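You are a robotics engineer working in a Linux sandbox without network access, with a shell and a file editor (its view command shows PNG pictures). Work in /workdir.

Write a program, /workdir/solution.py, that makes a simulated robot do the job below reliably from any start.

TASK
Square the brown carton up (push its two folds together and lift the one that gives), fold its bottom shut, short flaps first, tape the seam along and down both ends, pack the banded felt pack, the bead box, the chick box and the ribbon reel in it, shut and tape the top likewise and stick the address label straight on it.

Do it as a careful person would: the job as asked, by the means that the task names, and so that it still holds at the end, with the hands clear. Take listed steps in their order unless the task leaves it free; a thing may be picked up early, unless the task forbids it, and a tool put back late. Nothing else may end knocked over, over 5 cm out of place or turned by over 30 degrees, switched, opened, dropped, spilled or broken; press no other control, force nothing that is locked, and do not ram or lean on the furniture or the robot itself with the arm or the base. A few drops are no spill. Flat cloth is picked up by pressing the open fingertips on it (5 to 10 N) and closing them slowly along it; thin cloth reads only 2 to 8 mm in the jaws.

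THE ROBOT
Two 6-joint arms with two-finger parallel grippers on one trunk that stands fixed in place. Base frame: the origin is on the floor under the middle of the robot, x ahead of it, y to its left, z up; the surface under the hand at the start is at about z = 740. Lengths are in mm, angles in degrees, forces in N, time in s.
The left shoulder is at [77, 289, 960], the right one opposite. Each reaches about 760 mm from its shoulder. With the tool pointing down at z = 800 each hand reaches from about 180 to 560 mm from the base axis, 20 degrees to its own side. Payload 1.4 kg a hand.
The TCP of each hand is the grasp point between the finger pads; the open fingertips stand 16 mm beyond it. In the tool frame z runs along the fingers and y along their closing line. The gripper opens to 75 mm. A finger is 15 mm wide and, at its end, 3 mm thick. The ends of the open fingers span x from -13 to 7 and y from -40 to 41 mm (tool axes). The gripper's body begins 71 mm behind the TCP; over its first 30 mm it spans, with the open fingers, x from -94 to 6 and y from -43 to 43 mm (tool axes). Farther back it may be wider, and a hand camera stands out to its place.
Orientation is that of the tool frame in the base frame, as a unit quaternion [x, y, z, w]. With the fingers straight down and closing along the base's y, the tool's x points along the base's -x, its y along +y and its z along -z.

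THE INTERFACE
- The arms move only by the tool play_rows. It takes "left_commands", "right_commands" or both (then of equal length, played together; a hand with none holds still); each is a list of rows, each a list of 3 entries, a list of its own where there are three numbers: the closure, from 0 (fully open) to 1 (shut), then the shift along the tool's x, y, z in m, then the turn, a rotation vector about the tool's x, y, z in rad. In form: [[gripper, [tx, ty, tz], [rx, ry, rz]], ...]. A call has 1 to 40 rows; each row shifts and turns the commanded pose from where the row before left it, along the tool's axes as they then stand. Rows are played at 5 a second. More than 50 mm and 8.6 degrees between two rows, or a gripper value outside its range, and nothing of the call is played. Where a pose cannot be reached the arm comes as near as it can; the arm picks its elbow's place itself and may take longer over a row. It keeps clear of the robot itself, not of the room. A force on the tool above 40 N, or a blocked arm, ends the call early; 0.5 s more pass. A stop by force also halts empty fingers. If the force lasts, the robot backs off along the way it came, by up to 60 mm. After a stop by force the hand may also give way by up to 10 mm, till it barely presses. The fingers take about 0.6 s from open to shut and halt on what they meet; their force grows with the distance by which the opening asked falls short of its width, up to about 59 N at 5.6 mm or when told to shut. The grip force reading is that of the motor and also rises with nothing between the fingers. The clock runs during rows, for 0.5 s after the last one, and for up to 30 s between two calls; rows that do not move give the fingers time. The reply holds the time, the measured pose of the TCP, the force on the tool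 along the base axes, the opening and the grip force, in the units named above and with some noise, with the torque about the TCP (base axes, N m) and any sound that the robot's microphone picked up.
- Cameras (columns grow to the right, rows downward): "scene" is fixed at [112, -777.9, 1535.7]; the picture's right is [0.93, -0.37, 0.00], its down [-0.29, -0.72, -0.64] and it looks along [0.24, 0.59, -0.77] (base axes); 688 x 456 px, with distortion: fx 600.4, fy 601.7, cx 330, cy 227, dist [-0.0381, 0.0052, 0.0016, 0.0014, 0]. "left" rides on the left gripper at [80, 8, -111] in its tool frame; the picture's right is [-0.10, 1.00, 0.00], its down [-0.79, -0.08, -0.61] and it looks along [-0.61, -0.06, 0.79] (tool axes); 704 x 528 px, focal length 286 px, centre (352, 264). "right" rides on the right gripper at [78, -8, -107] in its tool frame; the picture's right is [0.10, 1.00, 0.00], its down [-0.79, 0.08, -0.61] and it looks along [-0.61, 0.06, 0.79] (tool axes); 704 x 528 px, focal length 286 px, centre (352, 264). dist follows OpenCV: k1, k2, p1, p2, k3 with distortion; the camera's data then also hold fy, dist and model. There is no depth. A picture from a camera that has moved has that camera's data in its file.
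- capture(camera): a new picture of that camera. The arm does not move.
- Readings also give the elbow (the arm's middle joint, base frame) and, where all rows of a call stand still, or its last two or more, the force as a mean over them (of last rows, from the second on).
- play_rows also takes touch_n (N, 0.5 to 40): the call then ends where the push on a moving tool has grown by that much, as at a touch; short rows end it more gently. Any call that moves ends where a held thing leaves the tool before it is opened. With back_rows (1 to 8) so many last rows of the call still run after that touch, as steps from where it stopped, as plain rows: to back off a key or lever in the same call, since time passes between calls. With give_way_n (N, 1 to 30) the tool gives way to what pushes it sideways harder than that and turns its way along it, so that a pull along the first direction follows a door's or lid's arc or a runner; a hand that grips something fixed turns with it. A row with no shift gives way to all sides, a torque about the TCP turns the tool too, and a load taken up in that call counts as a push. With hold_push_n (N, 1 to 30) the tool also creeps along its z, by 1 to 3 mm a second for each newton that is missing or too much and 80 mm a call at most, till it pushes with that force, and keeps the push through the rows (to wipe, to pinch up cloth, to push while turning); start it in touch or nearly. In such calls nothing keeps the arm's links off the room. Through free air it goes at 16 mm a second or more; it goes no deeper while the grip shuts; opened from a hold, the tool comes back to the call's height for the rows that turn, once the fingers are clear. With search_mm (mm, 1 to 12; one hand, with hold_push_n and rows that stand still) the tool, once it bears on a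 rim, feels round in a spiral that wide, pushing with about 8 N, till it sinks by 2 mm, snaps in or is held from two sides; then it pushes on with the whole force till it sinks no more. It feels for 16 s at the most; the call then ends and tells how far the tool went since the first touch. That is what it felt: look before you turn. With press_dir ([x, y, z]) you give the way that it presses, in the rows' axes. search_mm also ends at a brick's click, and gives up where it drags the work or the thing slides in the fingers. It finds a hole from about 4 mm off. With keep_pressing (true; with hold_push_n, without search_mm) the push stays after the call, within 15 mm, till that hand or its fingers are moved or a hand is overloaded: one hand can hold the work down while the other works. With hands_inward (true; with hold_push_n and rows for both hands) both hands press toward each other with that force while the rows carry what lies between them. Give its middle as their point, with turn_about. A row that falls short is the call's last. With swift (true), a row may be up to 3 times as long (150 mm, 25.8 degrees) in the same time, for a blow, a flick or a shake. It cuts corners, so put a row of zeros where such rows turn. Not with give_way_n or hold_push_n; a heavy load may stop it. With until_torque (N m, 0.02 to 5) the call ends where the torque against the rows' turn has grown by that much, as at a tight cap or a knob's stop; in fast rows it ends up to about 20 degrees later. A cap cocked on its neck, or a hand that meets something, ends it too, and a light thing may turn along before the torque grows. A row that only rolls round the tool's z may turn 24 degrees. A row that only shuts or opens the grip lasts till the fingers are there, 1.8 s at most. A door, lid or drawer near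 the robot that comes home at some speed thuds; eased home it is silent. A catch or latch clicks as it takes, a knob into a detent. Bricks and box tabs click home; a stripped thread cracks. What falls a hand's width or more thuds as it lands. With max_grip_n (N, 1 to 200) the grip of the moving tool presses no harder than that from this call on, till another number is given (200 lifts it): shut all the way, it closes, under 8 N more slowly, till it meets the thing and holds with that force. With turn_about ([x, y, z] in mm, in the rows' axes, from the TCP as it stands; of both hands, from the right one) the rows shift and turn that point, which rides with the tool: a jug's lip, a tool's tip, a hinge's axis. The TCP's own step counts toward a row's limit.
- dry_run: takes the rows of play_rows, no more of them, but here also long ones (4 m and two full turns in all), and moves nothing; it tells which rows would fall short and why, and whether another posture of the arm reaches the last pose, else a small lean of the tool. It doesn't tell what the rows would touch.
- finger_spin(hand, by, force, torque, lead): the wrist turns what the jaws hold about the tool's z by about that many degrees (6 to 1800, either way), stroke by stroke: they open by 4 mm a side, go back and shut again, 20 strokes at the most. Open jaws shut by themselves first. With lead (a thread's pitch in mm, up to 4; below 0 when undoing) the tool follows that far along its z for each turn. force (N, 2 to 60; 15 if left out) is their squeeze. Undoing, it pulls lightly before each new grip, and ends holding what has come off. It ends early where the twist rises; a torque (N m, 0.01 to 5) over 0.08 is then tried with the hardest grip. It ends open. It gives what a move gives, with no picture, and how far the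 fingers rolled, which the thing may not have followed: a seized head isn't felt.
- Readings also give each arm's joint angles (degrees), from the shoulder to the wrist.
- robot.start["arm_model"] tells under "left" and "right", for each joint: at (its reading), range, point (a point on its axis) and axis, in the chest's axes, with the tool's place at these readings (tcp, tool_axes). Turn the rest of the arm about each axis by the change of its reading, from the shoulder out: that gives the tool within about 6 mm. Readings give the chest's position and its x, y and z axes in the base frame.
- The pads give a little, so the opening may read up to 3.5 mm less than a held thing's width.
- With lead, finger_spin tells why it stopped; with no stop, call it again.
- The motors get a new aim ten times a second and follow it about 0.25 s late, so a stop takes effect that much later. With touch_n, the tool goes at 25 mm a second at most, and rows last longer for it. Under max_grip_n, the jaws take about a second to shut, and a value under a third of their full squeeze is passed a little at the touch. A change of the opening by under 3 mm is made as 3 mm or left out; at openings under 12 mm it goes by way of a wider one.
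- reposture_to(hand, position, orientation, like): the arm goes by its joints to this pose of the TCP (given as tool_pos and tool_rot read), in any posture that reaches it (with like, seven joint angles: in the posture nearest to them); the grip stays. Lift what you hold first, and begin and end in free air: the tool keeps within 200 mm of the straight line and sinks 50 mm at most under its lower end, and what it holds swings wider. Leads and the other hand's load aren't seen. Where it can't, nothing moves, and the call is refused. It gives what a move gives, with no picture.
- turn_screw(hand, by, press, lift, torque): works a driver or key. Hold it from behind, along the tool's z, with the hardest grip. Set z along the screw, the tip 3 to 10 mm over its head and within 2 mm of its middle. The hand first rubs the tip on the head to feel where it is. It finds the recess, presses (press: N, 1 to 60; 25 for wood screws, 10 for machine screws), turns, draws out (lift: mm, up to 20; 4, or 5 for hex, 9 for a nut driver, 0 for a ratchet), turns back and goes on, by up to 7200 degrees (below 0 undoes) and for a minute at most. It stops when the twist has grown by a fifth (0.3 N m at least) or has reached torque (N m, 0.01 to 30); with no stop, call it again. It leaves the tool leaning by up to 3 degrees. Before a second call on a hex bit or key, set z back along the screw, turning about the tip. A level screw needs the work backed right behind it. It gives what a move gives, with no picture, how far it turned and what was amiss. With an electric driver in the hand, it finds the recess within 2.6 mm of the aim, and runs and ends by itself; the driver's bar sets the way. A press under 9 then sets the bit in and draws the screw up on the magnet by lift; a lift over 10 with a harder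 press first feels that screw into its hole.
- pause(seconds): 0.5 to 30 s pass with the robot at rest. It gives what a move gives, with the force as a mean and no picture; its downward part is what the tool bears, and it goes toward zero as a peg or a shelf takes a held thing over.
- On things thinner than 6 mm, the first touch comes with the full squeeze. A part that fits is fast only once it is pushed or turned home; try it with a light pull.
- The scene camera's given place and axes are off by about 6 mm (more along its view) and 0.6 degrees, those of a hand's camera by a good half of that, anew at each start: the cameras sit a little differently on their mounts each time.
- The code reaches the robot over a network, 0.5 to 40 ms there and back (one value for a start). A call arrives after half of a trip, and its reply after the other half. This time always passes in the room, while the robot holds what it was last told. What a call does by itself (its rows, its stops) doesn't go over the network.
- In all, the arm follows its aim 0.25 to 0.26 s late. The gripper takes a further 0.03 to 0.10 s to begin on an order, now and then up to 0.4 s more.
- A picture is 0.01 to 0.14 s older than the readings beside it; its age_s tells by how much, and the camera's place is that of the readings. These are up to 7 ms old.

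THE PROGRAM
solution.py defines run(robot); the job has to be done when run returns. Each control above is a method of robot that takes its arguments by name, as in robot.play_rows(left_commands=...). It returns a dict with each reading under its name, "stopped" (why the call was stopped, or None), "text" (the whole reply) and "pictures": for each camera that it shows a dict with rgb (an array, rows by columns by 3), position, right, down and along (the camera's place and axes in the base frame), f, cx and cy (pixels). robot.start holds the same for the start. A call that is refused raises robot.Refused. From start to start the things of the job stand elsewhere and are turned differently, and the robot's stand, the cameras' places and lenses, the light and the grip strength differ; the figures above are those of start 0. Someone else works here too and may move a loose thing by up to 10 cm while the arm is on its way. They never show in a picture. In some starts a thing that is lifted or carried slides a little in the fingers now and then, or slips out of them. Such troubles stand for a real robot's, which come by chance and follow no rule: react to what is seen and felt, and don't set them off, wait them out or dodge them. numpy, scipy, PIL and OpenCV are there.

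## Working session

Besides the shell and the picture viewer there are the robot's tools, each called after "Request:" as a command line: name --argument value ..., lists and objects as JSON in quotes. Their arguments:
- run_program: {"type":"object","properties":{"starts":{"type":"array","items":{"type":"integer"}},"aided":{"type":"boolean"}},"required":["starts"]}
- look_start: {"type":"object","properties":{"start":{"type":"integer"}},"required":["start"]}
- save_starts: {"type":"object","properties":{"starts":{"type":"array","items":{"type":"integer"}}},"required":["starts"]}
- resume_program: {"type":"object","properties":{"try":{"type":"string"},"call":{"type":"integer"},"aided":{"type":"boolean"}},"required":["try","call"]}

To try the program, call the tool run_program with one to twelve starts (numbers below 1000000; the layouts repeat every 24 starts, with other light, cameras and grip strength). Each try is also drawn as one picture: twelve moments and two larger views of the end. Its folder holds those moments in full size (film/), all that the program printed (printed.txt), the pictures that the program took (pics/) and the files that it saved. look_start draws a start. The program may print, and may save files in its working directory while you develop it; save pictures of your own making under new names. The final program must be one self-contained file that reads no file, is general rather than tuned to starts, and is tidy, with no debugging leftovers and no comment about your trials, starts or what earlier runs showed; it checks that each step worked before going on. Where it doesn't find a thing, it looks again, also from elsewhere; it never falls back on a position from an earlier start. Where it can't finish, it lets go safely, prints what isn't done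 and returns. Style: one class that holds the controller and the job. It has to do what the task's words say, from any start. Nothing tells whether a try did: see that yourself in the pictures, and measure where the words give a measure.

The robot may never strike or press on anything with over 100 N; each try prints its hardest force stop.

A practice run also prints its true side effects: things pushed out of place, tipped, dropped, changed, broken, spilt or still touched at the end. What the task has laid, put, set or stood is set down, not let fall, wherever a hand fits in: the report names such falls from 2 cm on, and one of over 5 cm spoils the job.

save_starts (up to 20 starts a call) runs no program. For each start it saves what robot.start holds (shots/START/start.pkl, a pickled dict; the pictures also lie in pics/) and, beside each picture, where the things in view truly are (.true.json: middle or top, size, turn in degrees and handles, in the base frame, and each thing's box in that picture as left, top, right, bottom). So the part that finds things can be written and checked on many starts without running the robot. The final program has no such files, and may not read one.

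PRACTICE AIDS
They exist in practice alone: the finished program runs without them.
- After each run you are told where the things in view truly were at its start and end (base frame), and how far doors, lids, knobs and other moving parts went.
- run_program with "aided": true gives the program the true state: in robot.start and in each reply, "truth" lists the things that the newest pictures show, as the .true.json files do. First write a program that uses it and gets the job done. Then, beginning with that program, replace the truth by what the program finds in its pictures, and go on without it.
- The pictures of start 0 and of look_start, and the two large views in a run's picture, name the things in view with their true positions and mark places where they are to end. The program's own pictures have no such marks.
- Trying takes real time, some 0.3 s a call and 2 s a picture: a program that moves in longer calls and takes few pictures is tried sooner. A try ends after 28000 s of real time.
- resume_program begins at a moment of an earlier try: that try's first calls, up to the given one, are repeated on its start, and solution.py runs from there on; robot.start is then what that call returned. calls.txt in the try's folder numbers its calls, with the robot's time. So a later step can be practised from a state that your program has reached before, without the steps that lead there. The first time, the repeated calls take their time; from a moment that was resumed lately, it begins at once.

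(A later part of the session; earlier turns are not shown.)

```bash
cd /workdir && cat src/70_tape.py src/90_job.py
```

```text
    # ------------------------------------------------------------------ the tape gun

    def gun_grip(self, place, heights):
        """Joint angles of the right arm for the taping grip on the lying gun, at these heights above it."""
        (origin, axes), (point, tool) = lying_gun(place), TAPING_GRIP
        return self.solve("right", origin + apply(axes, point) + times(heights, Z), axes @ tool)

    def grasp_gun(self, planner):
        """Take hold of the handle at the second knot of a way, and tell the way."""
        way = self.approach("gun", lambda: {"right": planner(self.places["gun"])})["right"]
        self.settle("right", way["q"][1])
        if not 17 < self.jaws("right", 0) < 29:
            self.release_gun(way["q"][:1])
            raise Trouble("the fingers missed the tape gun's handle")
        return way

    def release_gun(self, way_out):
        self.let_go("right", 48)
        self.play({"right": way_out + self.sag["right"]}, mm=20)

    def plan_slide(self, start, goal):
        """A way on which the hand takes the lying gun by its handle and slides it, about its roll, to a place."""
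        along, pitch, roll, side = combinations((-180, -210, -235, -265), range(-40, 41, 10), (-24, -12, 0, 12, 24), (1, -1))
        tool = turn(X, roll) @ frame(times(sin(pitch), X) - times(cos(pitch), Z), times(side, X))
        dislike = np.abs(along + 235) / 60 + np.abs(pitch) / 30 + np.abs(roll) / 3
        centre, axes, half = self.blocks["back"]
        others = self.surroundings("gun", "table", "back") + [(centre + 70 * X, axes, half)]
        knots, crowding = [], 0
        for share, height, lifted in [(0, 70, 0), (0, 0, 0), *[(share, 6, 1) for share in np.linspace(0, 1, 6)], (1, 0, 0), (1, 70, 0)]:
            origin, axes = gun = lying_gun(between(start, goal, share, ROLL))
            crowding += np.maximum(GUN_BALLS[:, 3] + 10 - block_gaps(origin + GUN_BALLS[:, :3] @ axes.T, others), 0).max()
            knots.append(dict(place=origin + apply(axes, times(along, X) + 32 * Y) + times(height - 2 + lifted * np.abs(roll), Z),
                              axes=axes @ tool, dislike=dislike, blocks=others + [self.blocks["table"], *gun_blocks(gun).values()][:-1]))
        way = self.plan("right", knots, 0 * Z, 48, PARKED, rigid=True, touching=True)
        return way and {**way, "cost": way["cost"] + 2 * crowding, "goal": goal}

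    def slide_gun(self, goal):
        """Slide the gun to a place, or as far toward it as the wrist can follow."""

        def planner(start):
            swing, ways = (goal[2] - start[2] + 180) % 360 - 180, []
            for swing in (swing, swing - 360 * np.sign(swing))[:1 + (abs(swing) > 90)]:
                for share in (1, 0.6, 0.3):
                    way = self.plan_slide(start, between(start, vec(*goal[:2], start[2] + swing), share, ROLL))
                    ways += [(way["cost"] + (1 - share) * (200 + abs(swing)) + abs(swing) / 4, way)] if way else []
            return min(ways, key=lambda entry: entry[0])[1] if ways else None

        way = self.grasp_gun(planner)
        self.follow({"right": way}, range(2, 9), mm=12, deg=4)
        self.note("gun", way["goal"])
        self.release_gun(way["q"][9:])
        if not self.glance("gun", ["right"]):
            self.locate("gun")

    def gun_lies_at(self, goal, mm=20, deg=9):
        first, last = (gun[0] + gun[1] @ ROLL for gun in map(lying_gun, (self.places["gun"], goal)))
        return np.linalg.norm(last - first) < mm and cos(goal[2] - self.places["gun"][2]) > cos(deg)

    def plan_take(self, place):
        """A way to the taping grip, which has the camera toward the gun's nose, and up with the gun."""
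        q = self.gun_grip(place, [70, 0, 40, 90])
        room = min(margin(q).min(), self.clearance("right", q, self.surroundings("gun", "table")).min())
        return dict(q=q, opening=48, room=room) if room > 3 else None

    def handy_place(self):
        """A place near the one at which the gun was found, and from which the hand can take it for taping."""
        start = self.gun_home

        def moved(step):
            return start + step - np.pad(((turn(Z, start[2] + step[2]) - turn(Z, start[2])) @ ROLL)[:2], (0, 1))

        def room(step):
            aside = 0.1 if self.ashore(patch(moved(step), -150, -50, 110)) > 10 else -0.3
            return min((self.plan_take(moved(step)) or {"room": -20})["room"], 18) - np.abs(step) @ vec(0.04, -aside, 0.02)

        return moved(max(np.column_stack(combinations((0, -40, -80), (0, -20), range(-20, 91, 5))), key=room))

    def gun_is_handy(self):
        way = self.plan_take(self.places["gun"])
        return bool(way) and self.gun_lies_at(self.handy_place(), *((40, 20) if way["room"] > 9 else ()))

    def ready_gun(self):
        self.slide_gun(self.handy_place())

    def take_gun(self):
        self.achieve("turn the tape gun to the hand", self.ready_gun, self.gun_is_handy)
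        way = self.grasp_gun(self.plan_take)
        gun = lying_gun(self.places["gun"])
        position, tool = self.pose("right")
        point, axes = TAPING_GRIP
        held = tool.T @ gun[1]
        held = frame(held[:, 2] - Y * held[1, 2], held[:, 0] - Y * held[1, 0])
        self.gun_in_hand = -held @ (gun[1].T @ (position - gun[0]) * vec(1, 0, 1) + point * Y), held
        self.hold("right", "gun", load=np.column_stack([self.gun_in_hand[0] + GUN_BALLS[:, :3] @ held.T, GUN_BALLS[:, 3]]))
        self.gun_sight = self.view("right").mask("gun")
        self.play({"right": way["q"][2:] + self.sag["right"]}, mm=12)
        self.check_gun()

    def check_gun(self):
        """The hand's camera has to show the gun as it did when the jaws had shut on it, but for what a glare may hide."""
        sight = self.view("right").mask("gun")
        less, more = sorted((sight.sum(), self.gun_sight.sum()))
        if (sight & self.gun_sight).sum() < max(0.85 * less, 0.5 * more):
            raise Trouble("the tape gun has slid in the fingers")

    def gun_aim(self, origin, axes, force=0 * Z, weight=GUN_WEIGHT):
        """The aim at which the held gun's roller stands at a place and pushes with a force."""
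        point, held = self.gun_in_hand
        q = self.solve("right", origin, axes @ held.T, point)
        return self.loaded("right", q, force, point) + self.loaded("right", q, weight * Z, point + held @ GUN_MASS) - q

    def lay_gun(self):
        self.places["gun"] = self.handy_place()
        origin, axes = lying_gun(self.places["gun"])
        self.travel({"right": self.gun_aim(origin + 60 * Z, axes)})
        self.play({"right": [self.gun_aim(origin + 8 * Z, axes), self.gun_aim(origin, axes, weight=0)]}, mm=8)
        self.release_gun(self.gun_grip(self.places["gun"], [30, 70]))

    # ------------------------------------------------------------------ taping

    def roll(self, lane, along, height, tilt, into=None, push=0.0, feel=True, mm=6.0):
        """One step of the roller in the plane of the seam: it pushes into a face and keeps its place otherwise.

        The lane holds the carton's pose, the force found so far, how far off its faces were felt and the tape's
        sounds. Tells by how much the roller missed its place.
        """
        centre, axes = lane["box"]
        point = self.gun_in_hand[0]
        place, force = vec(along, 0, height) + lane["shift"], lane["force"]
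        if into is not None:
            place, force = place + GUN_GIVE * into * push, force + into * (push - force @ into)
        if not self.play({"right": [self.gun_aim(centre + axes @ place, axes @ rolling(tilt), axes @ force)]}, mm=mm):
            raise Trouble("the tape gun was stopped")
        lane["heard"] += re.findall("rip|snap", str(self.reading["heard"]))
        miss = place - axes.T @ (self.pose("right", point=point)[0] - centre)
        if np.linalg.norm(miss / vec(50, 25, 60)) > 1:
            raise Trouble("the tape gun ran off the seam")
        motion = self.jacobian("right", self.angles("right"), point) @ axes
        lane["force"] = force + np.clip(0.8 * np.linalg.solve(1000 * motion.T @ (motion / STIFFNESS[:, None]), miss), -2, 2)
        if into is not None and feel:
            lane["shift"] = np.clip(lane["shift"] - into * (miss @ into), -12, 12)
        return miss

    def roller_angles(self, lane, along, height, tilt):
        centre, axes = lane["box"]
        return self.gun_aim(centre + axes @ vec(along, 0, height), axes @ rolling(tilt), weight=0)

    def new_lane(self):
        centre, axes = self.box
        return dict(box=(centre, axes * vec(-1, -1, 1)), force=0 * Z, shift=0 * Z, heard=[])

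    def hold_flaps(self):
        """The left hand's open fingertips shut both long flaps and hold the carton down."""

        def planner():
            blocks = self.surroundings("carton") + [whole_carton(self.box, (FLAP, 0))]
            knots = [hold_knot(self.box, *step, blocks) for step in ((75, 0), (45, 0), (25, 6), (10, 11), (0, 16))]
            beside = self.roller_angles(self.new_lane(), -98, ON_TOP, -5)
            return {"left": self.plan("left", knots, TIP, 60, beside, rigid=True, touching=True)}

        self.track(self.approach("carton", planner), range(1, 5), gain=0.5, most=20)
        self.expect(self.box, SHUT, self.bends[5:])

    def plan_hold(self, lane):
        """A way on which the left hand's shut fingertips hold the carton down on its tape, out of the gun's way."""
        centre, axes = self.box
        blocks = self.surroundings("carton") + [whole_carton(self.box, (FLAP, 0))]
        beside = [self.roller_angles(lane, *step) for step in ((90, ON_TOP, -52), (ON_WALL, -3, -52), (ON_WALL, -3, -25))]
        tools, ways = ATTITUDES[ATTITUDES[:, 2, 2] < -cos(45)], []
        for along, across in ((0, 10), (25, 10), (0, 35), (25, 35), (-20, 35), (0, 55)):
            spot = centre + axes @ vec(along, across, HALF_HEIGHT + CARD / 2)
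            knots = [press_knot(spot + height * Z, Z, force, blocks, tools) for height, force in ((40, 0), (3, 0), (0, 15))]
            ways.append(self.plan("left", knots, TIP, 0, dict(q=beside, opening=22), rigid=True, touching=True))
        return min(filter(None, ways), key=lambda way: way["cost"], default=None)

    def lane_room(self, lane):
        """How far the right arm stays from the ends of its joints and from the robot's beam while it tapes."""
        q = np.array([self.roller_angles(lane, *step) for step in (
            (-152, -2, -3), (-ON_WALL, ON_TOP, -3), (5, ON_TOP, -32), (90, ON_TOP, -52), (ON_WALL, ON_TOP, -52), (ON_WALL, -3, -52),
            (ON_WALL, -3, -25), (ON_WALL + 40, 40, -40))])
        return min(margin(q).min(), self.clearance("right", q, [self.blocks["beam"]]).min() + 5)

    def tape_up(self, lane):
        """Stick the tape on the right end wall, roll up it and set the roller on the seam."""
        centre, axes = lane["box"]
        self.travel({"right": self.gun_aim(centre + axes @ vec(-152, 0, -2), axes @ rolling(-3))})
        for along in (-145, -134):
            self.roll(lane, along, -3, -3)
        self.check_gun()
        for push in (3, 4.5, 6, 7, 8):
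            if push <= 6 or not lane["heard"]:
                self.roll(lane, -ON_WALL, -3, -3, X, push)
        for height, push in ((12, 5.5), (30, 5), (43, 4.5), (48, 2)):
            self.roll(lane, -ON_WALL, height, -3, X, push, feel=height < 40)
        if lane["heard"][-1:] != ["rip"]:
            raise Trouble("the tape didn't take on the end wall")
        lane["heard"] = ["rip"]
        self.roll(lane, -ON_WALL - 1, 58, -3, X, 1, feel=False)
        for along, height in ((-118, ON_TOP + 1), (-107, ON_TOP + 1), (-103, ON_TOP)):
            self.roll(lane, along, height, -3)
        for along, push in ((-101, 1), (-97, 4), (-89, 7), (-78, 9)):
            self.roll(lane, along, ON_TOP, -3, -Z, push)

    def tape_down(self, lane):
        """Roll over the left edge and down the end wall; tells whether the tape came all this way in one piece."""
        for along, push, ease in ((98, 7, 1), (104, 4, 0.8), (117, 1, 0.6), (119, 1, 1), (121, 1, 1), (123, 1, 1), (125, 1, 1)):
            lane["force"][0] *= ease
            miss = self.roll(lane, along, ON_TOP, -52, -Z, push, feel=False)
            if miss[2] > 6 or along - miss[0] > 113:
                break
        lane["force"][2], lane["shift"][2] = 0, min(lane["shift"][2], 0)
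        self.roll(lane, ON_WALL + 2, 50, -52, -X, 0, feel=False)
        for push in (2, 1, 0, 0):
            if self.roll(lane, ON_WALL, 44, -52, -X, push, feel=False)[2] > -7:
                break
        for height, push in ((41, 5), (27, 5.5), (14, 5.5)):
            self.roll(lane, ON_WALL, height, -52, -X, push)
        whole = "snap" not in lane["heard"]
        self.roll(lane, ON_WALL, -1, -52, -X, 5.5)
        return whole

    def cut_tape(self, lane):
        """Tip the blade into the tape till it snaps, and back off."""
        for push in (3.5, 1):
            for height, tilt in ((-1, -44), (-2, -37), (-3, -31), (-3, -25), (0, -18), (2, -12)):
                if lane["heard"][-1] == "rip":
                    self.roll(lane, ON_WALL, height, tilt, -X, push, feel=False)
            self.roll(lane, ON_WALL + 5, 0, -40, -X, 0, feel=False)
            if lane["heard"][-1] == "snap":
                return self.roll(lane, ON_WALL + 40, 40, -40, mm=12)
        raise Trouble("the tape wasn't cut")

    def tape(self):
        """With the gun in hand, tape up the right end wall, along the seam and down the left end wall, and cut."""
        lane = self.new_lane()
        holding = {"left": self.plan_hold(lane)}
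        if not holding["left"] or self.lane_room(lane) < 2:
            raise NoWay("the hands find no way along the seam")
        self.hold_flaps()
        self.tape_up(lane)
        self.lift_off("left", 60 * Z - 50 * self.box[1][:, 0])
        self.park("left")
        for along, tilt in ((-55, -12), (-25, -22), (5, -32), (35, -42), (65, -50), (90, -52)):
            self.roll(lane, along, ON_TOP, tilt, -Z, 8, mm=8)
        self.arrive(holding)
        self.follow(holding, [1, 2])
        whole = self.tape_down(lane)
        self.cut_tape(lane)
        self.lift_off("left", 50 * Z)
        self.park("left")
        if not whole:
            raise Trouble("the tape broke on the seam")

    def seal(self):
        """Tape the seam, lay the gun down and see whether the tape covers the seam all along."""
        self.bring(self.work, WORK_AZIMUTH)
        self.achieve("take the tape gun", self.take_gun)
        self.tape()
        self.lay_gun()
        colours = self.on_top(self.locate("carton"))
        taped = (np.abs(colours - np.nanmedian(colours)) > 0.08).any(0)
        if min(self.bends[3:5]) < 72 or taped[:, 33:42].mean() < 0.85:
            raise Trouble("the tape doesn't hold the seam")

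    # ------------------------------------------------------------------ the job

    def look_round(self):
        """Find all things; what stands behind them is kept clear of as a whole."""
        self.blocks.update(things=(vec(500, 0, TABLE + 40), np.eye(3), vec(450, 900, 45)),
                           back=(vec(800, -250, 885), np.eye(3), vec(190, 330, 145)))
        missing = [name for name, score in self.survey(self.tour(5 * self.attempt)).items() if score < FAIR_MATCH]
        if missing:
            self.forget(*TURNS, "carton")
            self.places = {}
            raise Trouble(f"the {missing[0]} can't be found")
        self.forget("things")
        self.gun_home = self.places["gun"]
        self.blocks["back"] = vec(self.places["feeder"][0] + 300, -100, 885), np.eye(3), vec(200, 500, 145)

    def put_down(self, hand):
        """Set down what a hand holds."""
        name, _ = self.held[hand]
        if name == "gun":
            self.lay_gun()
        elif name in GOODS:
            self.set_down(hand, self.free_places(name, [], self.places[name]))

    def recover(self):
        """After trouble: let go of the carton, draw the hands back, put down what they hold and look at the carton."""
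        for hand in SIDE:
            if self.held[hand] and self.held[hand][0] == "flap":
                self.let_go(hand, 40)
            self.draw_back(hand)
        for hand in SIDE:
            if self.held[hand]:
                with suppress(Trouble):
                    self.put_down(hand)
        while self.lost:
            with suppress(Trouble):
                self.locate(self.lost.pop())
        if self.places:
            self.locate("carton" if self.box else "flat carton")

    def achieve(self, what, step, reached=None):
        """Do a step till it has reached its end; without a test for that, till it goes through."""
        last = None
        for attempt in range(ATTEMPTS):
            if reached and reached():
                return
            self.attempt, self.cramped = attempt, isinstance(last, NoWay)
            try:
                step()
                if not reached:
                    return
            except Trouble as trouble:
                print(f"Trouble while trying to {what}: {trouble}.")
                last = trouble
                self.recover()
        if not (reached and reached()):
            raise Trouble(f"{ATTEMPTS} attempts to {what} have failed")

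    def stands(self):
        return abs(self.box[1][2, 2]) > 0.7

    def steps(self):
        """The job: for each step its words, its action and, unless it checks itself, a test for its end."""

        def shut(end):
            return [(f"fold the {end}'s short flaps", self.fold_short, lambda: min(self.bends[1:3]) > 22),
                    (f"crease the {end}'s short flaps", self.crease_short, None),
                    (f"fold the {end}'s long flaps", self.fold_long, lambda: min(self.bends[3:5]) > 30),
                    (f"tape the {end}", self.seal, None)]

        return [("find the things", self.look_round, None),
                ("turn the tape gun to the hand", self.ready_gun, self.gun_is_handy),
                ("square the carton up", self.square, lambda: self.box is not None),
                ("stand it bottom up", lambda: self.stand_up(
                    standing(self.work + LAG, WORK_AZIMUTH, HALF_HEIGHT + FLAP + 3), (FLAP, FLAP), OUTSIDE), self.stands),
                *shut("bottom"),
                ("lay the carton down", self.lay_down, lambda: not self.stands()),
                ("stand it top up", lambda: self.stand_up(
                    standing(PACKING[:2], PACKING[2] - 90, HALF_HEIGHT + 5), (FLAP, 2), CROSSWISE), self.stands),
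                *[(f"pack the {name}", lambda name=name: self.pack(name), None) for name in STOWAGE],
                ("choose a place for the packed carton", lambda: self.choose_work(TOP_WORK), None),
                *shut("top"),
                ("put the tape gun back", lambda: self.slide_gun(self.gun_home), lambda: self.gun_lies_at(self.gun_home)),
                ("stick the label on", self.label, None),
                ("take the hands away", lambda: self.park(*SIDE), None)]

    def work_through(self):
        """Do the job; where it can't be finished, let go safely and tell what is left."""
        steps = self.steps()
        try:
            while steps:
                self.achieve(*steps[0])
                steps.pop(0)
            print("The carton is packed, taped and labelled.")
        except (Trouble, self.robot.Refused) as trouble:
            print(f"Giving up: {trouble}. Not done: {'; '.join(step[0] for step in steps)}.")
            for last_step in (self.recover, lambda: self.park(*SIDE)):
                with suppress(Trouble, self.robot.Refused):
                    last_step()


def run(robot):
    Packer(robot).work_through()
```

```bash
cd /workdir && cat rs.sh && cat dev.py && grep -n -A60 "== step 3" runs/107_start16/log.txt | cut -c1-260 | head -90
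```

```text
#!/bin/bash
# rs.sh RUN : short report
for d in /workdir/runs/$1_start*; do echo "--- ${d##*_}: $(grep '== step' $d/log.txt | tail -1 | cut -c1-50)"
grep -E 'survey|Trouble|FAIL|!!|label true|askew|False' $d/log.txt | grep -vE "heard': '[a-z, ]*'}" | sed -E 's/; the commanded.*//; s/Trouble while trying to //; s/(survey).*/\1&/; s/survey(survey.*)/\1/' | awk '/survey/{gsub(/ \[[^]]*\]/,"")}1' | cut -c1-190 | uniq -c | sed 's/^ *1 //' | head -${2:-14}; done
"dev layer: truth, logging, resume"
import sys,os,glob,pickle,builtins,time,traceback
exec(compile(''.join(open(f).read() for f in sorted(glob.glob('/workdir/src/*.py'))),'/workdir/core.py','exec'))
open('/workdir/core.py','w').write(''.join(open(f).read() for f in sorted(glob.glob('/workdir/src/*.py'))))
A=vec
INRUN='/runs/' in os.getcwd(); _log=open('log.txt','w') if INRUN else sys.stdout
def print(*a,**k): builtins.print(*a,**k,file=_log,flush=True)
def f0(v): return '['+' '.join('%.0f'%x for x in np.ravel(v))+']'
def f1(v): return '['+' '.join('%.1f'%x for x in np.ravel(v))+']'
def f2(v): return '['+' '.join('%.2f'%x for x in np.ravel(v))+']'
CAL0={'left':(A(-0.52,0.84,-0.10,0.68,0.69,1.11),A(-2.13,-2.05,5.12),A(-0.30,-0.34,6.84,0.12,-0.18,-0.04)),'right':(A(0.65,0.14,0.44,-0.97,2.31,0.85),A(3.71,2.62,-2.31),A(11.12,1.28,-12.51,-0.02,-0.42,-0.07))}
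CAL1={'left':(A(-1.39,0.88,0,-1.26,-0.17,-0.90),A(-13.17,-8.39,0.87),A(-3.61,-3.27,-2.15,-0.24,0.17,0.02)),'right':(A(-0.08,-0.75,0.52,-5.53,0.48,0.76),A(-21.67,1.47,-0.17),A(-4.33,0.26,6.04,-0.08,-0.05,0.06))}
def load_state(run,call,start='*'):
    return pickle.load(open(glob.glob('/workdir/runs/%03d_start%s/state/%d.pk'%(run,start,call))[0],'rb'))
class Any:
    def __init__(s,v): s.v=v
    def __repr__(s): return "any"
    __array_ufunc__=None
    __lt__=__gt__=__le__=__ge__=lambda a,b:True
    __sub__=__add__=lambda a,b:a
class Mock:
    "kinematic stand-in for the robot"
    class Refused(Exception): pass
    def __init__(s,start): s.start=start; s.r=dict(start); s.P=None
    def play_rows(s,**kw):
        r={k:v for k,v in s.r.items() if 'reach' not in k}; r['stopped']=None; r['heard']=None
        for h in SIDE:
            for i,(g,t,w) in enumerate(kw.get(h+'_commands',[])):
                assert np.linalg.norm(t)<=.05 and np.linalg.norm(w)<=.1501,(t,w)
                p,R=s.P[h]; p=p+R@A(*t)*1000; R=R@Rotation.from_rotvec(w).as_matrix(); q=inverse(h,p,R)
                if (q<LOWEST-A(0,0,17,0,0,0)).any() or (q>HIGHEST).any(): r[h+' hand out of reach']=(i,f0(p),f0(q)); break
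                s.P[h]=(p,R); r[h+'_joint angles']=list(np.insert(q,2,0)); r[h+'_grip_width']=75*(1-g); r[h+'_tool_pos']=p; r[h+'_tool_rot']=Rotation.from_matrix(R).as_quat()
        r['t']+=.5+.2*max(len(kw.get(h+'_commands',[])) for h in SIDE); s.r=r; return r
    def pause(s,seconds): return s.r
    def capture(s,camera): return dict(s.r,pictures={camera:pickle.load(open('/workdir/shots/1/start.pkl','rb'))['pictures'][camera]})
class Dev(Packer):
    def __init__(s,robot,cal=None,at=None):
        "at=(run,call): resume"
        if robot is None:
            if isinstance(at,tuple): st=load_state(*at); robot=Mock(st['reading'])
            else:
                import json; r=pickle.load(open('/workdir/shots/%d/start.pkl'%(at if at is not None else 1),'rb')); r['truth']=[t for j in glob.glob('/workdir/shots/%d/pics/*.true.json'%(at if at is not None else 1)) for t in json.load(open(j))['things']]; robot=Mock(r)
        super().__init__(robot); s.T={}; s.calls=0; s.mem={}; s.verbose=True
        if isinstance(at,tuple):
            try: s.__dict__.update(load_state(*at))
            except IndexError:
                print('no state'); s.calls=at[1]
                for h in SIDE: s.opening[h]=s.reading[h+'_grip_width']
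            s.reading=robot.start
            if s.gun_home is None and 'gun' in s.places: s.gun_home=s.places['gun']
            if s.__dict__.get('inland') is not None: s.corner=table_corner(s.inland>0)
            if 'holding' in s.__dict__: s.last_seen=s.box,s.bends; del s.holding
        for h,c in (cal or {}).items(): s.error[h]=s.calibration[h]=np.concatenate(c) if len(c)==3 else c
        if isinstance(robot,Mock): robot.P={h:forward(h,s.aim[h])[:2] for h in SIDE}
        s.heed(); s.dirty=False
    def heed(s):
        t=s.reading.get('truth') or []; s.T.update({x['name']:x for x in t}); s.fresh={x['name'] for x in t}
    def save(s):
        if INRUN and s.dirty:
            os.makedirs('state',exist_ok=True); d={k:v for k,v in s.__dict__.items() if k not in('robot','verbose','watch') and not callable(v)}; d['reading']={k:v for k,v in s.reading.items() if k!='pictures'}
            if 'after' in d: d['aim']={**d['aim'],**d.pop('after')}
            pickle.dump(d,open('state/%d.pk'%s.calls,'wb')); s.dirty=False
    def call(s,name,**kw):
        r=super().call(name,**kw); s.calls+=1; s.heed(); s.dirty=True
        extra={k:v for k,v in r.items() if not k.startswith(('left_','right_','chest','left joints','right joints','stopped')) and k not in('t','taken','text','truth','pictures','arm_model') and v}
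        if extra.get('heard')=='rip': extra.pop('heard')
        if r.get('stopped') or extra: print('  !!',s.calls,(r.get('stopped') or '')[:200],extra)
        if name!='play_rows': s.save()
        return r
    def play(s,*a,**k):
        ok=super().play(*a,**k); s.save(); return ok
    def jaws(s,*a,**k):
        w=super().jaws(*a,**k); s.save(); return Any(w) if isinstance(s.robot,Mock) else w
    watch=False
    def follow(s,W,knots,*a,**k):
        knots=list(knots)
        for ks in([[n] for n in knots] if s.watch==2 else [knots]):
            super().follow(W,ks,*a,**k)
            if s.watch: print('k%d'%ks[-1],*[f0(s.pose(h,None,TIP)[0]-s.pose(h,W[h]['q'][ks[-1]],TIP)[0])+f0(s.push(h,TIP)) for h in SIDE if h in W],end=' '); s.show()
    def say(s,*a): print('%3d %5.1f'%(s.calls,s.reading['t']),*a)
    def snap(s,cam,name=None):
        pic=s.call('capture',camera=cam)['pictures'][cam]; s.save()
        if name and INRUN: cv2.imwrite(name+'.png',pic['rgb'][...,::-1]); pickle.dump(dict(pic=pic,q={h:s.angles(h) for h in SIDE},truth=s.reading.get('truth')),open(name+'.pkl','wb'))
        return pic
    def flaps(s):
        return ' '.join('%s:%.0f'%(''.join(w[0] for w in n.split()[2:]),t['now']) for n,t in sorted(s.T.items()) if n in s.fresh and 'now' in t and abs(t['now'])>0.6 and 'back wall' not in n and 'left wall' not in n)
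    def true_box(s):
        T=s.T; th=[T[k]['now'] for k in('brown carton left wall','brown carton right wall') if k in s.fresh]; th=th[0] if th else 90
        ct,st=cos(th),sin(th); M=[];W=[]
        wall={'front':A(-75*ct,75*st+1.75,0),'back':A(75*ct,-75*st-1.75,0),'left':A(-110-1.75*st,-1.75*ct,0),'right':A(110+1.75*st,1.75*ct,0)}
        for k,p in wall.items():
            nm='brown carton' if k=='front' else 'brown carton %s wall'%k
            if nm in s.fresh: M.append(p); W.append(T[nm]['centre'])
            for end,sg in(('top',1),('bottom',-1)):
                nm='brown carton %s %s flap'%(k,end)
                if nm in s.fresh: M.append(p+Z*sg*(48 if k in('front','back') else 44.9)); W.append(T[nm]['pivot'])
        if len(M)<3: return np.zeros(3),np.eye(3)
        M,W=np.array(M),np.array(W,float); R=Rotation.align_vectors(W-W.mean(0),M-M.mean(0))[0].as_matrix()
        return W.mean(0)-R@M.mean(0),R
    def true_skew(s):
        c,B=s.true_box(); U=upright(c,B)[1]; th=[s.T[k]['now'] for k in('brown carton left wall','brown carton right wall') if k in s.fresh]; th=th[0] if th else 90
        d=U.T@B@A(-cos(th),sin(th),0); return arctan(d[0]*np.sign(d[1]),abs(d[1]))
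    def show(s,name=None,cam='scene'):
        if name is not None: s.snap(cam,name)
        c,B=s.true_box(); s.say('BOX',f0(c),'az%.0f'%(arctan(B[1,0],B[0,0])%180),'' if abs(B[2,2])>.9995 else 'x'+f2(B[:,0])+'z'+f2(B[:,2]),s.flaps()); return c,B
    def true_flat(s):
        t=s.T['brown carton']; return A(*t['centre'][:2],740),turn(Z,t['yaw'])
    def true_gun(s):
        t=s.T['red tape gun']; G=turn(Z,t['yaw']); return A(*t['centre'])+G@A(141.5,-49.5,0),G
    def roll(s,lane,along,height,tilt,*a,**k):
        if isinstance(s.robot,Mock): lane['force']=0*Z; lane['shift']=0*Z
        miss=0*Z
        try: miss=super().roll(lane,along,height,tilt,*a,**k)
        except Trouble as e:
            if not(isinstance(s.robot,Mock) and 'ran off' in str(e)): raise
        if s.watch:
            c,B=upright(*s.true_box()); B=B*A(-1,-1,1); p,R=s.pose('right',None,s.gun_in_hand[0]); G=R@s.gun_in_hand[1]; Gb=B.T@G
            slip=f0(G.T@(A(*s.T['red tape gun']['centre'])-p)-A(-141.5,49.5,0)) if 'red tape gun' in s.fresh else '?'
            s.say('%4d %3d %3d'%(along,height,tilt),'at',f0(B.T@(p-c)),'tau%.0f'%arctan(Gb[0,0],-Gb[2,0]),'F',f1(lane['force']),'sh',f0(lane['shift']),'slip',slip,'box',f0(B.T@(c-lane['box'][0])),'%.0f'%(arctan(B[1,0],B[0,0])),s.flaps(),'gap%.0f'%s.arms_gap('left',s.angles('left'),s.angles('right')))
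        if isinstance(s.robot,Mock): lane['heard'].append('snap' if along>120 and tilt>-41 else 'rip'); miss=0*Z
        return miss
    def view(s,hand):
        v=super().view(hand); s.save()
        if INRUN: pickle.dump(dict(pic=s.reading['pictures'][hand],hand=hand,q=s.angles(hand),truth=s.reading.get('truth')),open('v%03d.pkl'%s.calls,'wb')) if s.keep else 0
        return v
    keep=True
    def survey(s,V):
        s.verbose=False; r=super().survey(V); s.verbose=True
        s.say('survey',' '.join('%s %.2f %s;'%(n.split()[0],r[n],f0(p)) for n,p in s.places.items()))
        k=int(os.getcwd().split('start')[1])%24
        if min(r.values())>.5 and not truth_places(k): pickle.dump((s.calibration,dict(s.places),s.inland),open('/workdir/st/lay%d.pk'%k,'wb'))
        return r
    def shows_inside(s,name,view):
        if isinstance(s.robot,Mock): return True
        r=super().shows_inside(name,view); s.say('inside',name,r); s.goods(); return r
    def on_top(s,views):
        if isinstance(s.robot,Mock): m=np.full((2,105,75),.38); m[:,:,26:49]=.6; m[:,24:80,5:43]=.05; return m
        return super().on_top(views)
    def see_label(s):
        r=super().see_label(); s.say('label seen',r if r is None else f1(r)); t=s.T.get('address label')
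        if t and not isinstance(s.robot,Mock): c,B=upright(*s.true_box()); s.say('label true',f0(B.T@(A(*t['centre'])-c)),'yaw %.0f'%(t['yaw']-arctan(B[1,0],B[0,0])),t['foot_top_z'],'address label' in s.fresh)
        return r
    def best_fit(s,views,model,shifts,*a):
        r=super().best_fit(views,model,shifts,*a)
        if s.verbose: s.say('   fit',model['colour'],len(views),'x%d'%len(shifts),'%.2f'%r[0],f0(r[1]),'d',f0((r[1]-model['guess'])[:3]))
        return r
    def check_gun(s):
        if isinstance(s.robot,Mock): return
        try: super().check_gun()
        finally:
            p=s.reading['pictures']['right']; m=View('right',s.angles('right'),p,s.white['right']).mask('gun'); r=s.gun_sight
            P,R=s.pose('right',None,s.gun_in_hand[0]); G=R@s.gun_in_hand[1]; t=s.T['red tape gun']
            s.say('gun iou %.3f area %d %d shift'%((m&r).sum()/(m|r).sum(),r.sum(),m.sum()),f1(np.argwhere(m).mean(0)-np.argwhere(r).mean(0)) if m.any() else '', 'true',f0(G.T@(A(*t['centre'])-P)-A(-141.5,49.5,0)))
    def glance(s,name,hands): return True if isinstance(s.robot,Mock) else super().glance(name,hands)
    def locate(s,name):
        if isinstance(s.robot,Mock): s.overview(s.corners(name).mean(0)); return
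        try: return super().locate(name)
        finally:
            if name=='carton' and s.T: s.show(); print('          skew %.0f'%s.true_skew()) if abs(s.true_skew())>3 else 0
    def goods(s):
        c,B=upright(*s.true_box())
        s.say(*['%s %s %.0f%s;'%(n.split()[-2],f0(B.T@(A(*t['centre'])-c)+Z*(c[2]-740)),t['yaw']-arctan(B[1,0],B[0,0]),'' if n in s.fresh else '(old)') for n,t in s.T.items() if n.replace('banded ','') in GOODS])
    def true_things(s):
        for n,t in s.T.items():
            if 'size' in t and 'centre' in t and 'carton' not in n and 'label' not in n and 'gun' not in n: s.blocks[n.replace('banded ','')]=(A(*t['centre']),turn(Z,t['yaw']),A(*t['size'])/2)
        if 'address label' in s.T:
            t=s.T['address label']; R=turn(Z,t['yaw']); s.blocks['feeder']=(A(*t['centre'][:2],778)+R@A(0,15,0),R,A(60,72,40))
def guarded(f):
    def run(robot):
        try: f(robot)
        except Exception as e: print('FAIL',repr(e),[(f.name,f.lineno) for f in traceback.extract_tb(e.__traceback__)][3:])
    return run

def truth_places(k):
    "places of a layout from the survey fits or the true files"
    import json
    f=glob.glob('/workdir/st/lay%d.pk'%k)
    if f: return pickle.load(open(f[0],'rb'))
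    f=glob.glob('/workdir/runs/08[34]_start%d/fit.pk'%k)
    if f: E,R,_,inl=pickle.load(open(f[0],'rb')); return E,R,inl
class Blind(Dev):
    "mock with known places"
    def __init__(s,k): super().__init__(None,None,at=k%24); s.k=k; s.verbose=False
    def survey(s,V):
        E,R,inl=truth_places(s.k); s.corner=table_corner(inl>0); s.calibration=dict(E); s.error=dict(E)
        for n,p in R.items(): s.note(n,p)
        return {}
def go(g,first=0,last=99):
    for i,f in list(enumerate(g.steps()))[first:last]:
        t=time.process_time(); g.achieve(*f); g.dirty=True; g.save(); g.say('== step',i,f[0],'cpu %.0f'%(time.process_time()-t))
25:113 236.8 == step 3 stand it bottom up cpu 1
26-116 241.9    fit carton 2 x1 0.99 [431 -130 -0 3 -1 0 -2 0 0 0 0 0] d [1 -0 -0]
27-129 262.9    fit carton 2 x1 0.98 [431 -132 -1 3 49 48 -1 -2 -1 -0 2 -0] d [1 -2 -1]
28-129 262.9 BOX [420 -127 864] az140  bbf:-3 btf:1 fbf:-2 lbf:56 rbf:45 rw:87
29-129 262.9 == step 4 fold the bottom's short flaps cpu 4
30-132 267.4    fit carton 2 x1 0.93 [430 -130 0 2 46 48 -3 -1 1 -0 2 -2] d [-1 1 0]
31-144 306.9    fit carton 2 x1 0.96 [431 -135 -2 -0 90 90 -0 -3 1 -0 2 -0] d [-1 -3 -2]
32-144 306.9 BOX [416 -131 864] az137  bbf:-3 fbf:-1 lbf:89 rbf:90 rw:92
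33-144 306.9 == step 5 crease the bottom's short flaps cpu 3
34-147 313.2    fit carton 2 x1 0.96 [429 -133 -2 -2 90 90 -4 -1 1 -0 1 -1] d [-1 2 -2]
35-162 345.8    fit carton 2 x1 0.34 [445 -153 -2 11 90 90 43 50 -7 -0 2 -0] d [14 -18 -2]
36-162 345.8    fit carton 2 x11 0.93 [365 -195 -2 2 90 90 2 34 1 -0 -1 -1] d [-65 -60 -2]
37-162 345.8    fit carton 2 x1 0.43 [425 -149 8 9 90 90 -33 -14 -16 -0 2 -0] d [-5 -14 8]
38-162 345.8    fit carton 2 x11 0.92 [366 -195 -2 1 90 90 2 32 1 -0 -0 -1] d [-65 -59 -2]
39-162 345.8 BOX [356 -189 864] az137  bbf:3 fbf:32 lbf:89 rbf:89 rw:88
40-165 354.6    fit carton 1 x1 0.94 [365 -194 0 0 90 90 0 32 1 -0 -1 -1] d [-0 1 0]
41-174 365.6    fit carton 2 x1 0.96 [411 -147 3 2 90 90 0 35 0 -0 1 -1] d [-14 -17 3]
42-174 365.6 BOX [401 -143 864] az144  bbf:2 btf:2 fbf:32 lbf:89 rbf:89 rw:88
43-177 370.8    fit carton 2 x1 0.95 [412 -146 -1 1 90 90 1 33 0 -0 2 -0] d [1 1 -1]
44-192 402.5    fit carton 2 x1 0.39 [410 -186 6 1 90 90 29 56 0 -0 1 -1] d [-1 -38 6]
45-192 402.5    fit carton 2 x11 0.95 [365 -217 -1 2 90 90 5 39 0 -2 -1 -1] d [-46 -70 -1]
46-192 402.5 BOX [355 -213 864] az142  bbf:3 fbf:37 ftf:1 lbf:89 rbf:89 rw:87
47-195 411.7    fit carton 1 x1 0.98 [365 -216 0 2 90 90 5 37 0 -2 -1 -1] d [-0 0 0]
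48-204 429.2    fit carton 2 x1 0.94 [426 -134 0 4 90 90 3 39 -0 -2 0 -2] d [1 -4 0]
49-204 429.2 BOX [414 -129 864] az141  bbf:4 fbf:37 lbf:89 rbf:89 rw:87
50-207 434.7    fit carton 2 x1 0.96 [425 -132 -1 2 90 90 4 37 -0 -2 0 -2] d [-0 2 -1]
51-222 468.5    fit carton 2 x1 0.43 [417 -178 8 2 90 90 27 60 -0 -2 0 -2] d [-9 -44 8]
52-222 468.5    fit carton 2 x11 0.96 [378 -207 2 3 90 90 4 44 -0 -2 -2 -2] d [-48 -73 2]
53-222 468.5 BOX [369 -202 864] az143  bbf:3 btf:-1 fbf:42 lbf:89 rbf:89 rw:88
54-225 477.0    fit carton 1 x1 0.98 [378 -207 0 2 90 90 4 42 -0 -2 -2 -2] d [1 -0 0]
55-234 493.7    fit carton 2 x1 0.94 [429 -135 1 4 90 90 2 43 -1 -2 -1 -2] d [4 -5 1]
56-234 493.7 BOX [416 -130 864] az142  bbf:3 fbf:42 lbf:89 rbf:89 rw:87
57-237 499.3    fit carton 2 x1 0.95 [428 -133 -1 2 90 90 3 42 -1 -2 -1 -2] d [-1 2 -1]
58-252 532.2    fit carton 2 x1 0.94 [397 -170 -1 3 90 90 7 58 -1 -4 1 -2] d [-32 -35 -1]
59-252 532.2 BOX [385 -169 864] az141  bbf:4 fbf:52 ftf:2 lbf:90 rbf:90 rw:87
60-255 539.1    fit carton 1 x1 0.98 [396 -171 0 1 90 90 4 54 -1 -4 1 -2] d [-0 -0 0]
61-264 554.8    fit carton 2 x1 0.95 [424 -137 -0 3 90 90 3 52 -0 -4 1 -1] d [-1 -7 -0]
62-264 554.8 BOX [413 -133 864] az142  bbf:3 fbf:52 lbf:89 rbf:90 rw:87
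63-267 561.5    fit carton 2 x1 0.89 [423 -136 0 2 90 90 2 52 -0 -4 0 -1] d [-1 1 0]
64-282 595.3    fit carton 2 x1 0.94 [401 -163 0 2 90 90 6 50 -1 -5 -1 -1] d [-22 -26 0]
65-282 595.3 BOX [391 -159 864] az141  bbf:3 btf:-1 fbf:47 ftf:1 lbf:89 rbf:89 rw:88
66-FAIL Trouble("5 attempts to fold the bottom's long flaps have failed") [('achieve', 2196)]
```

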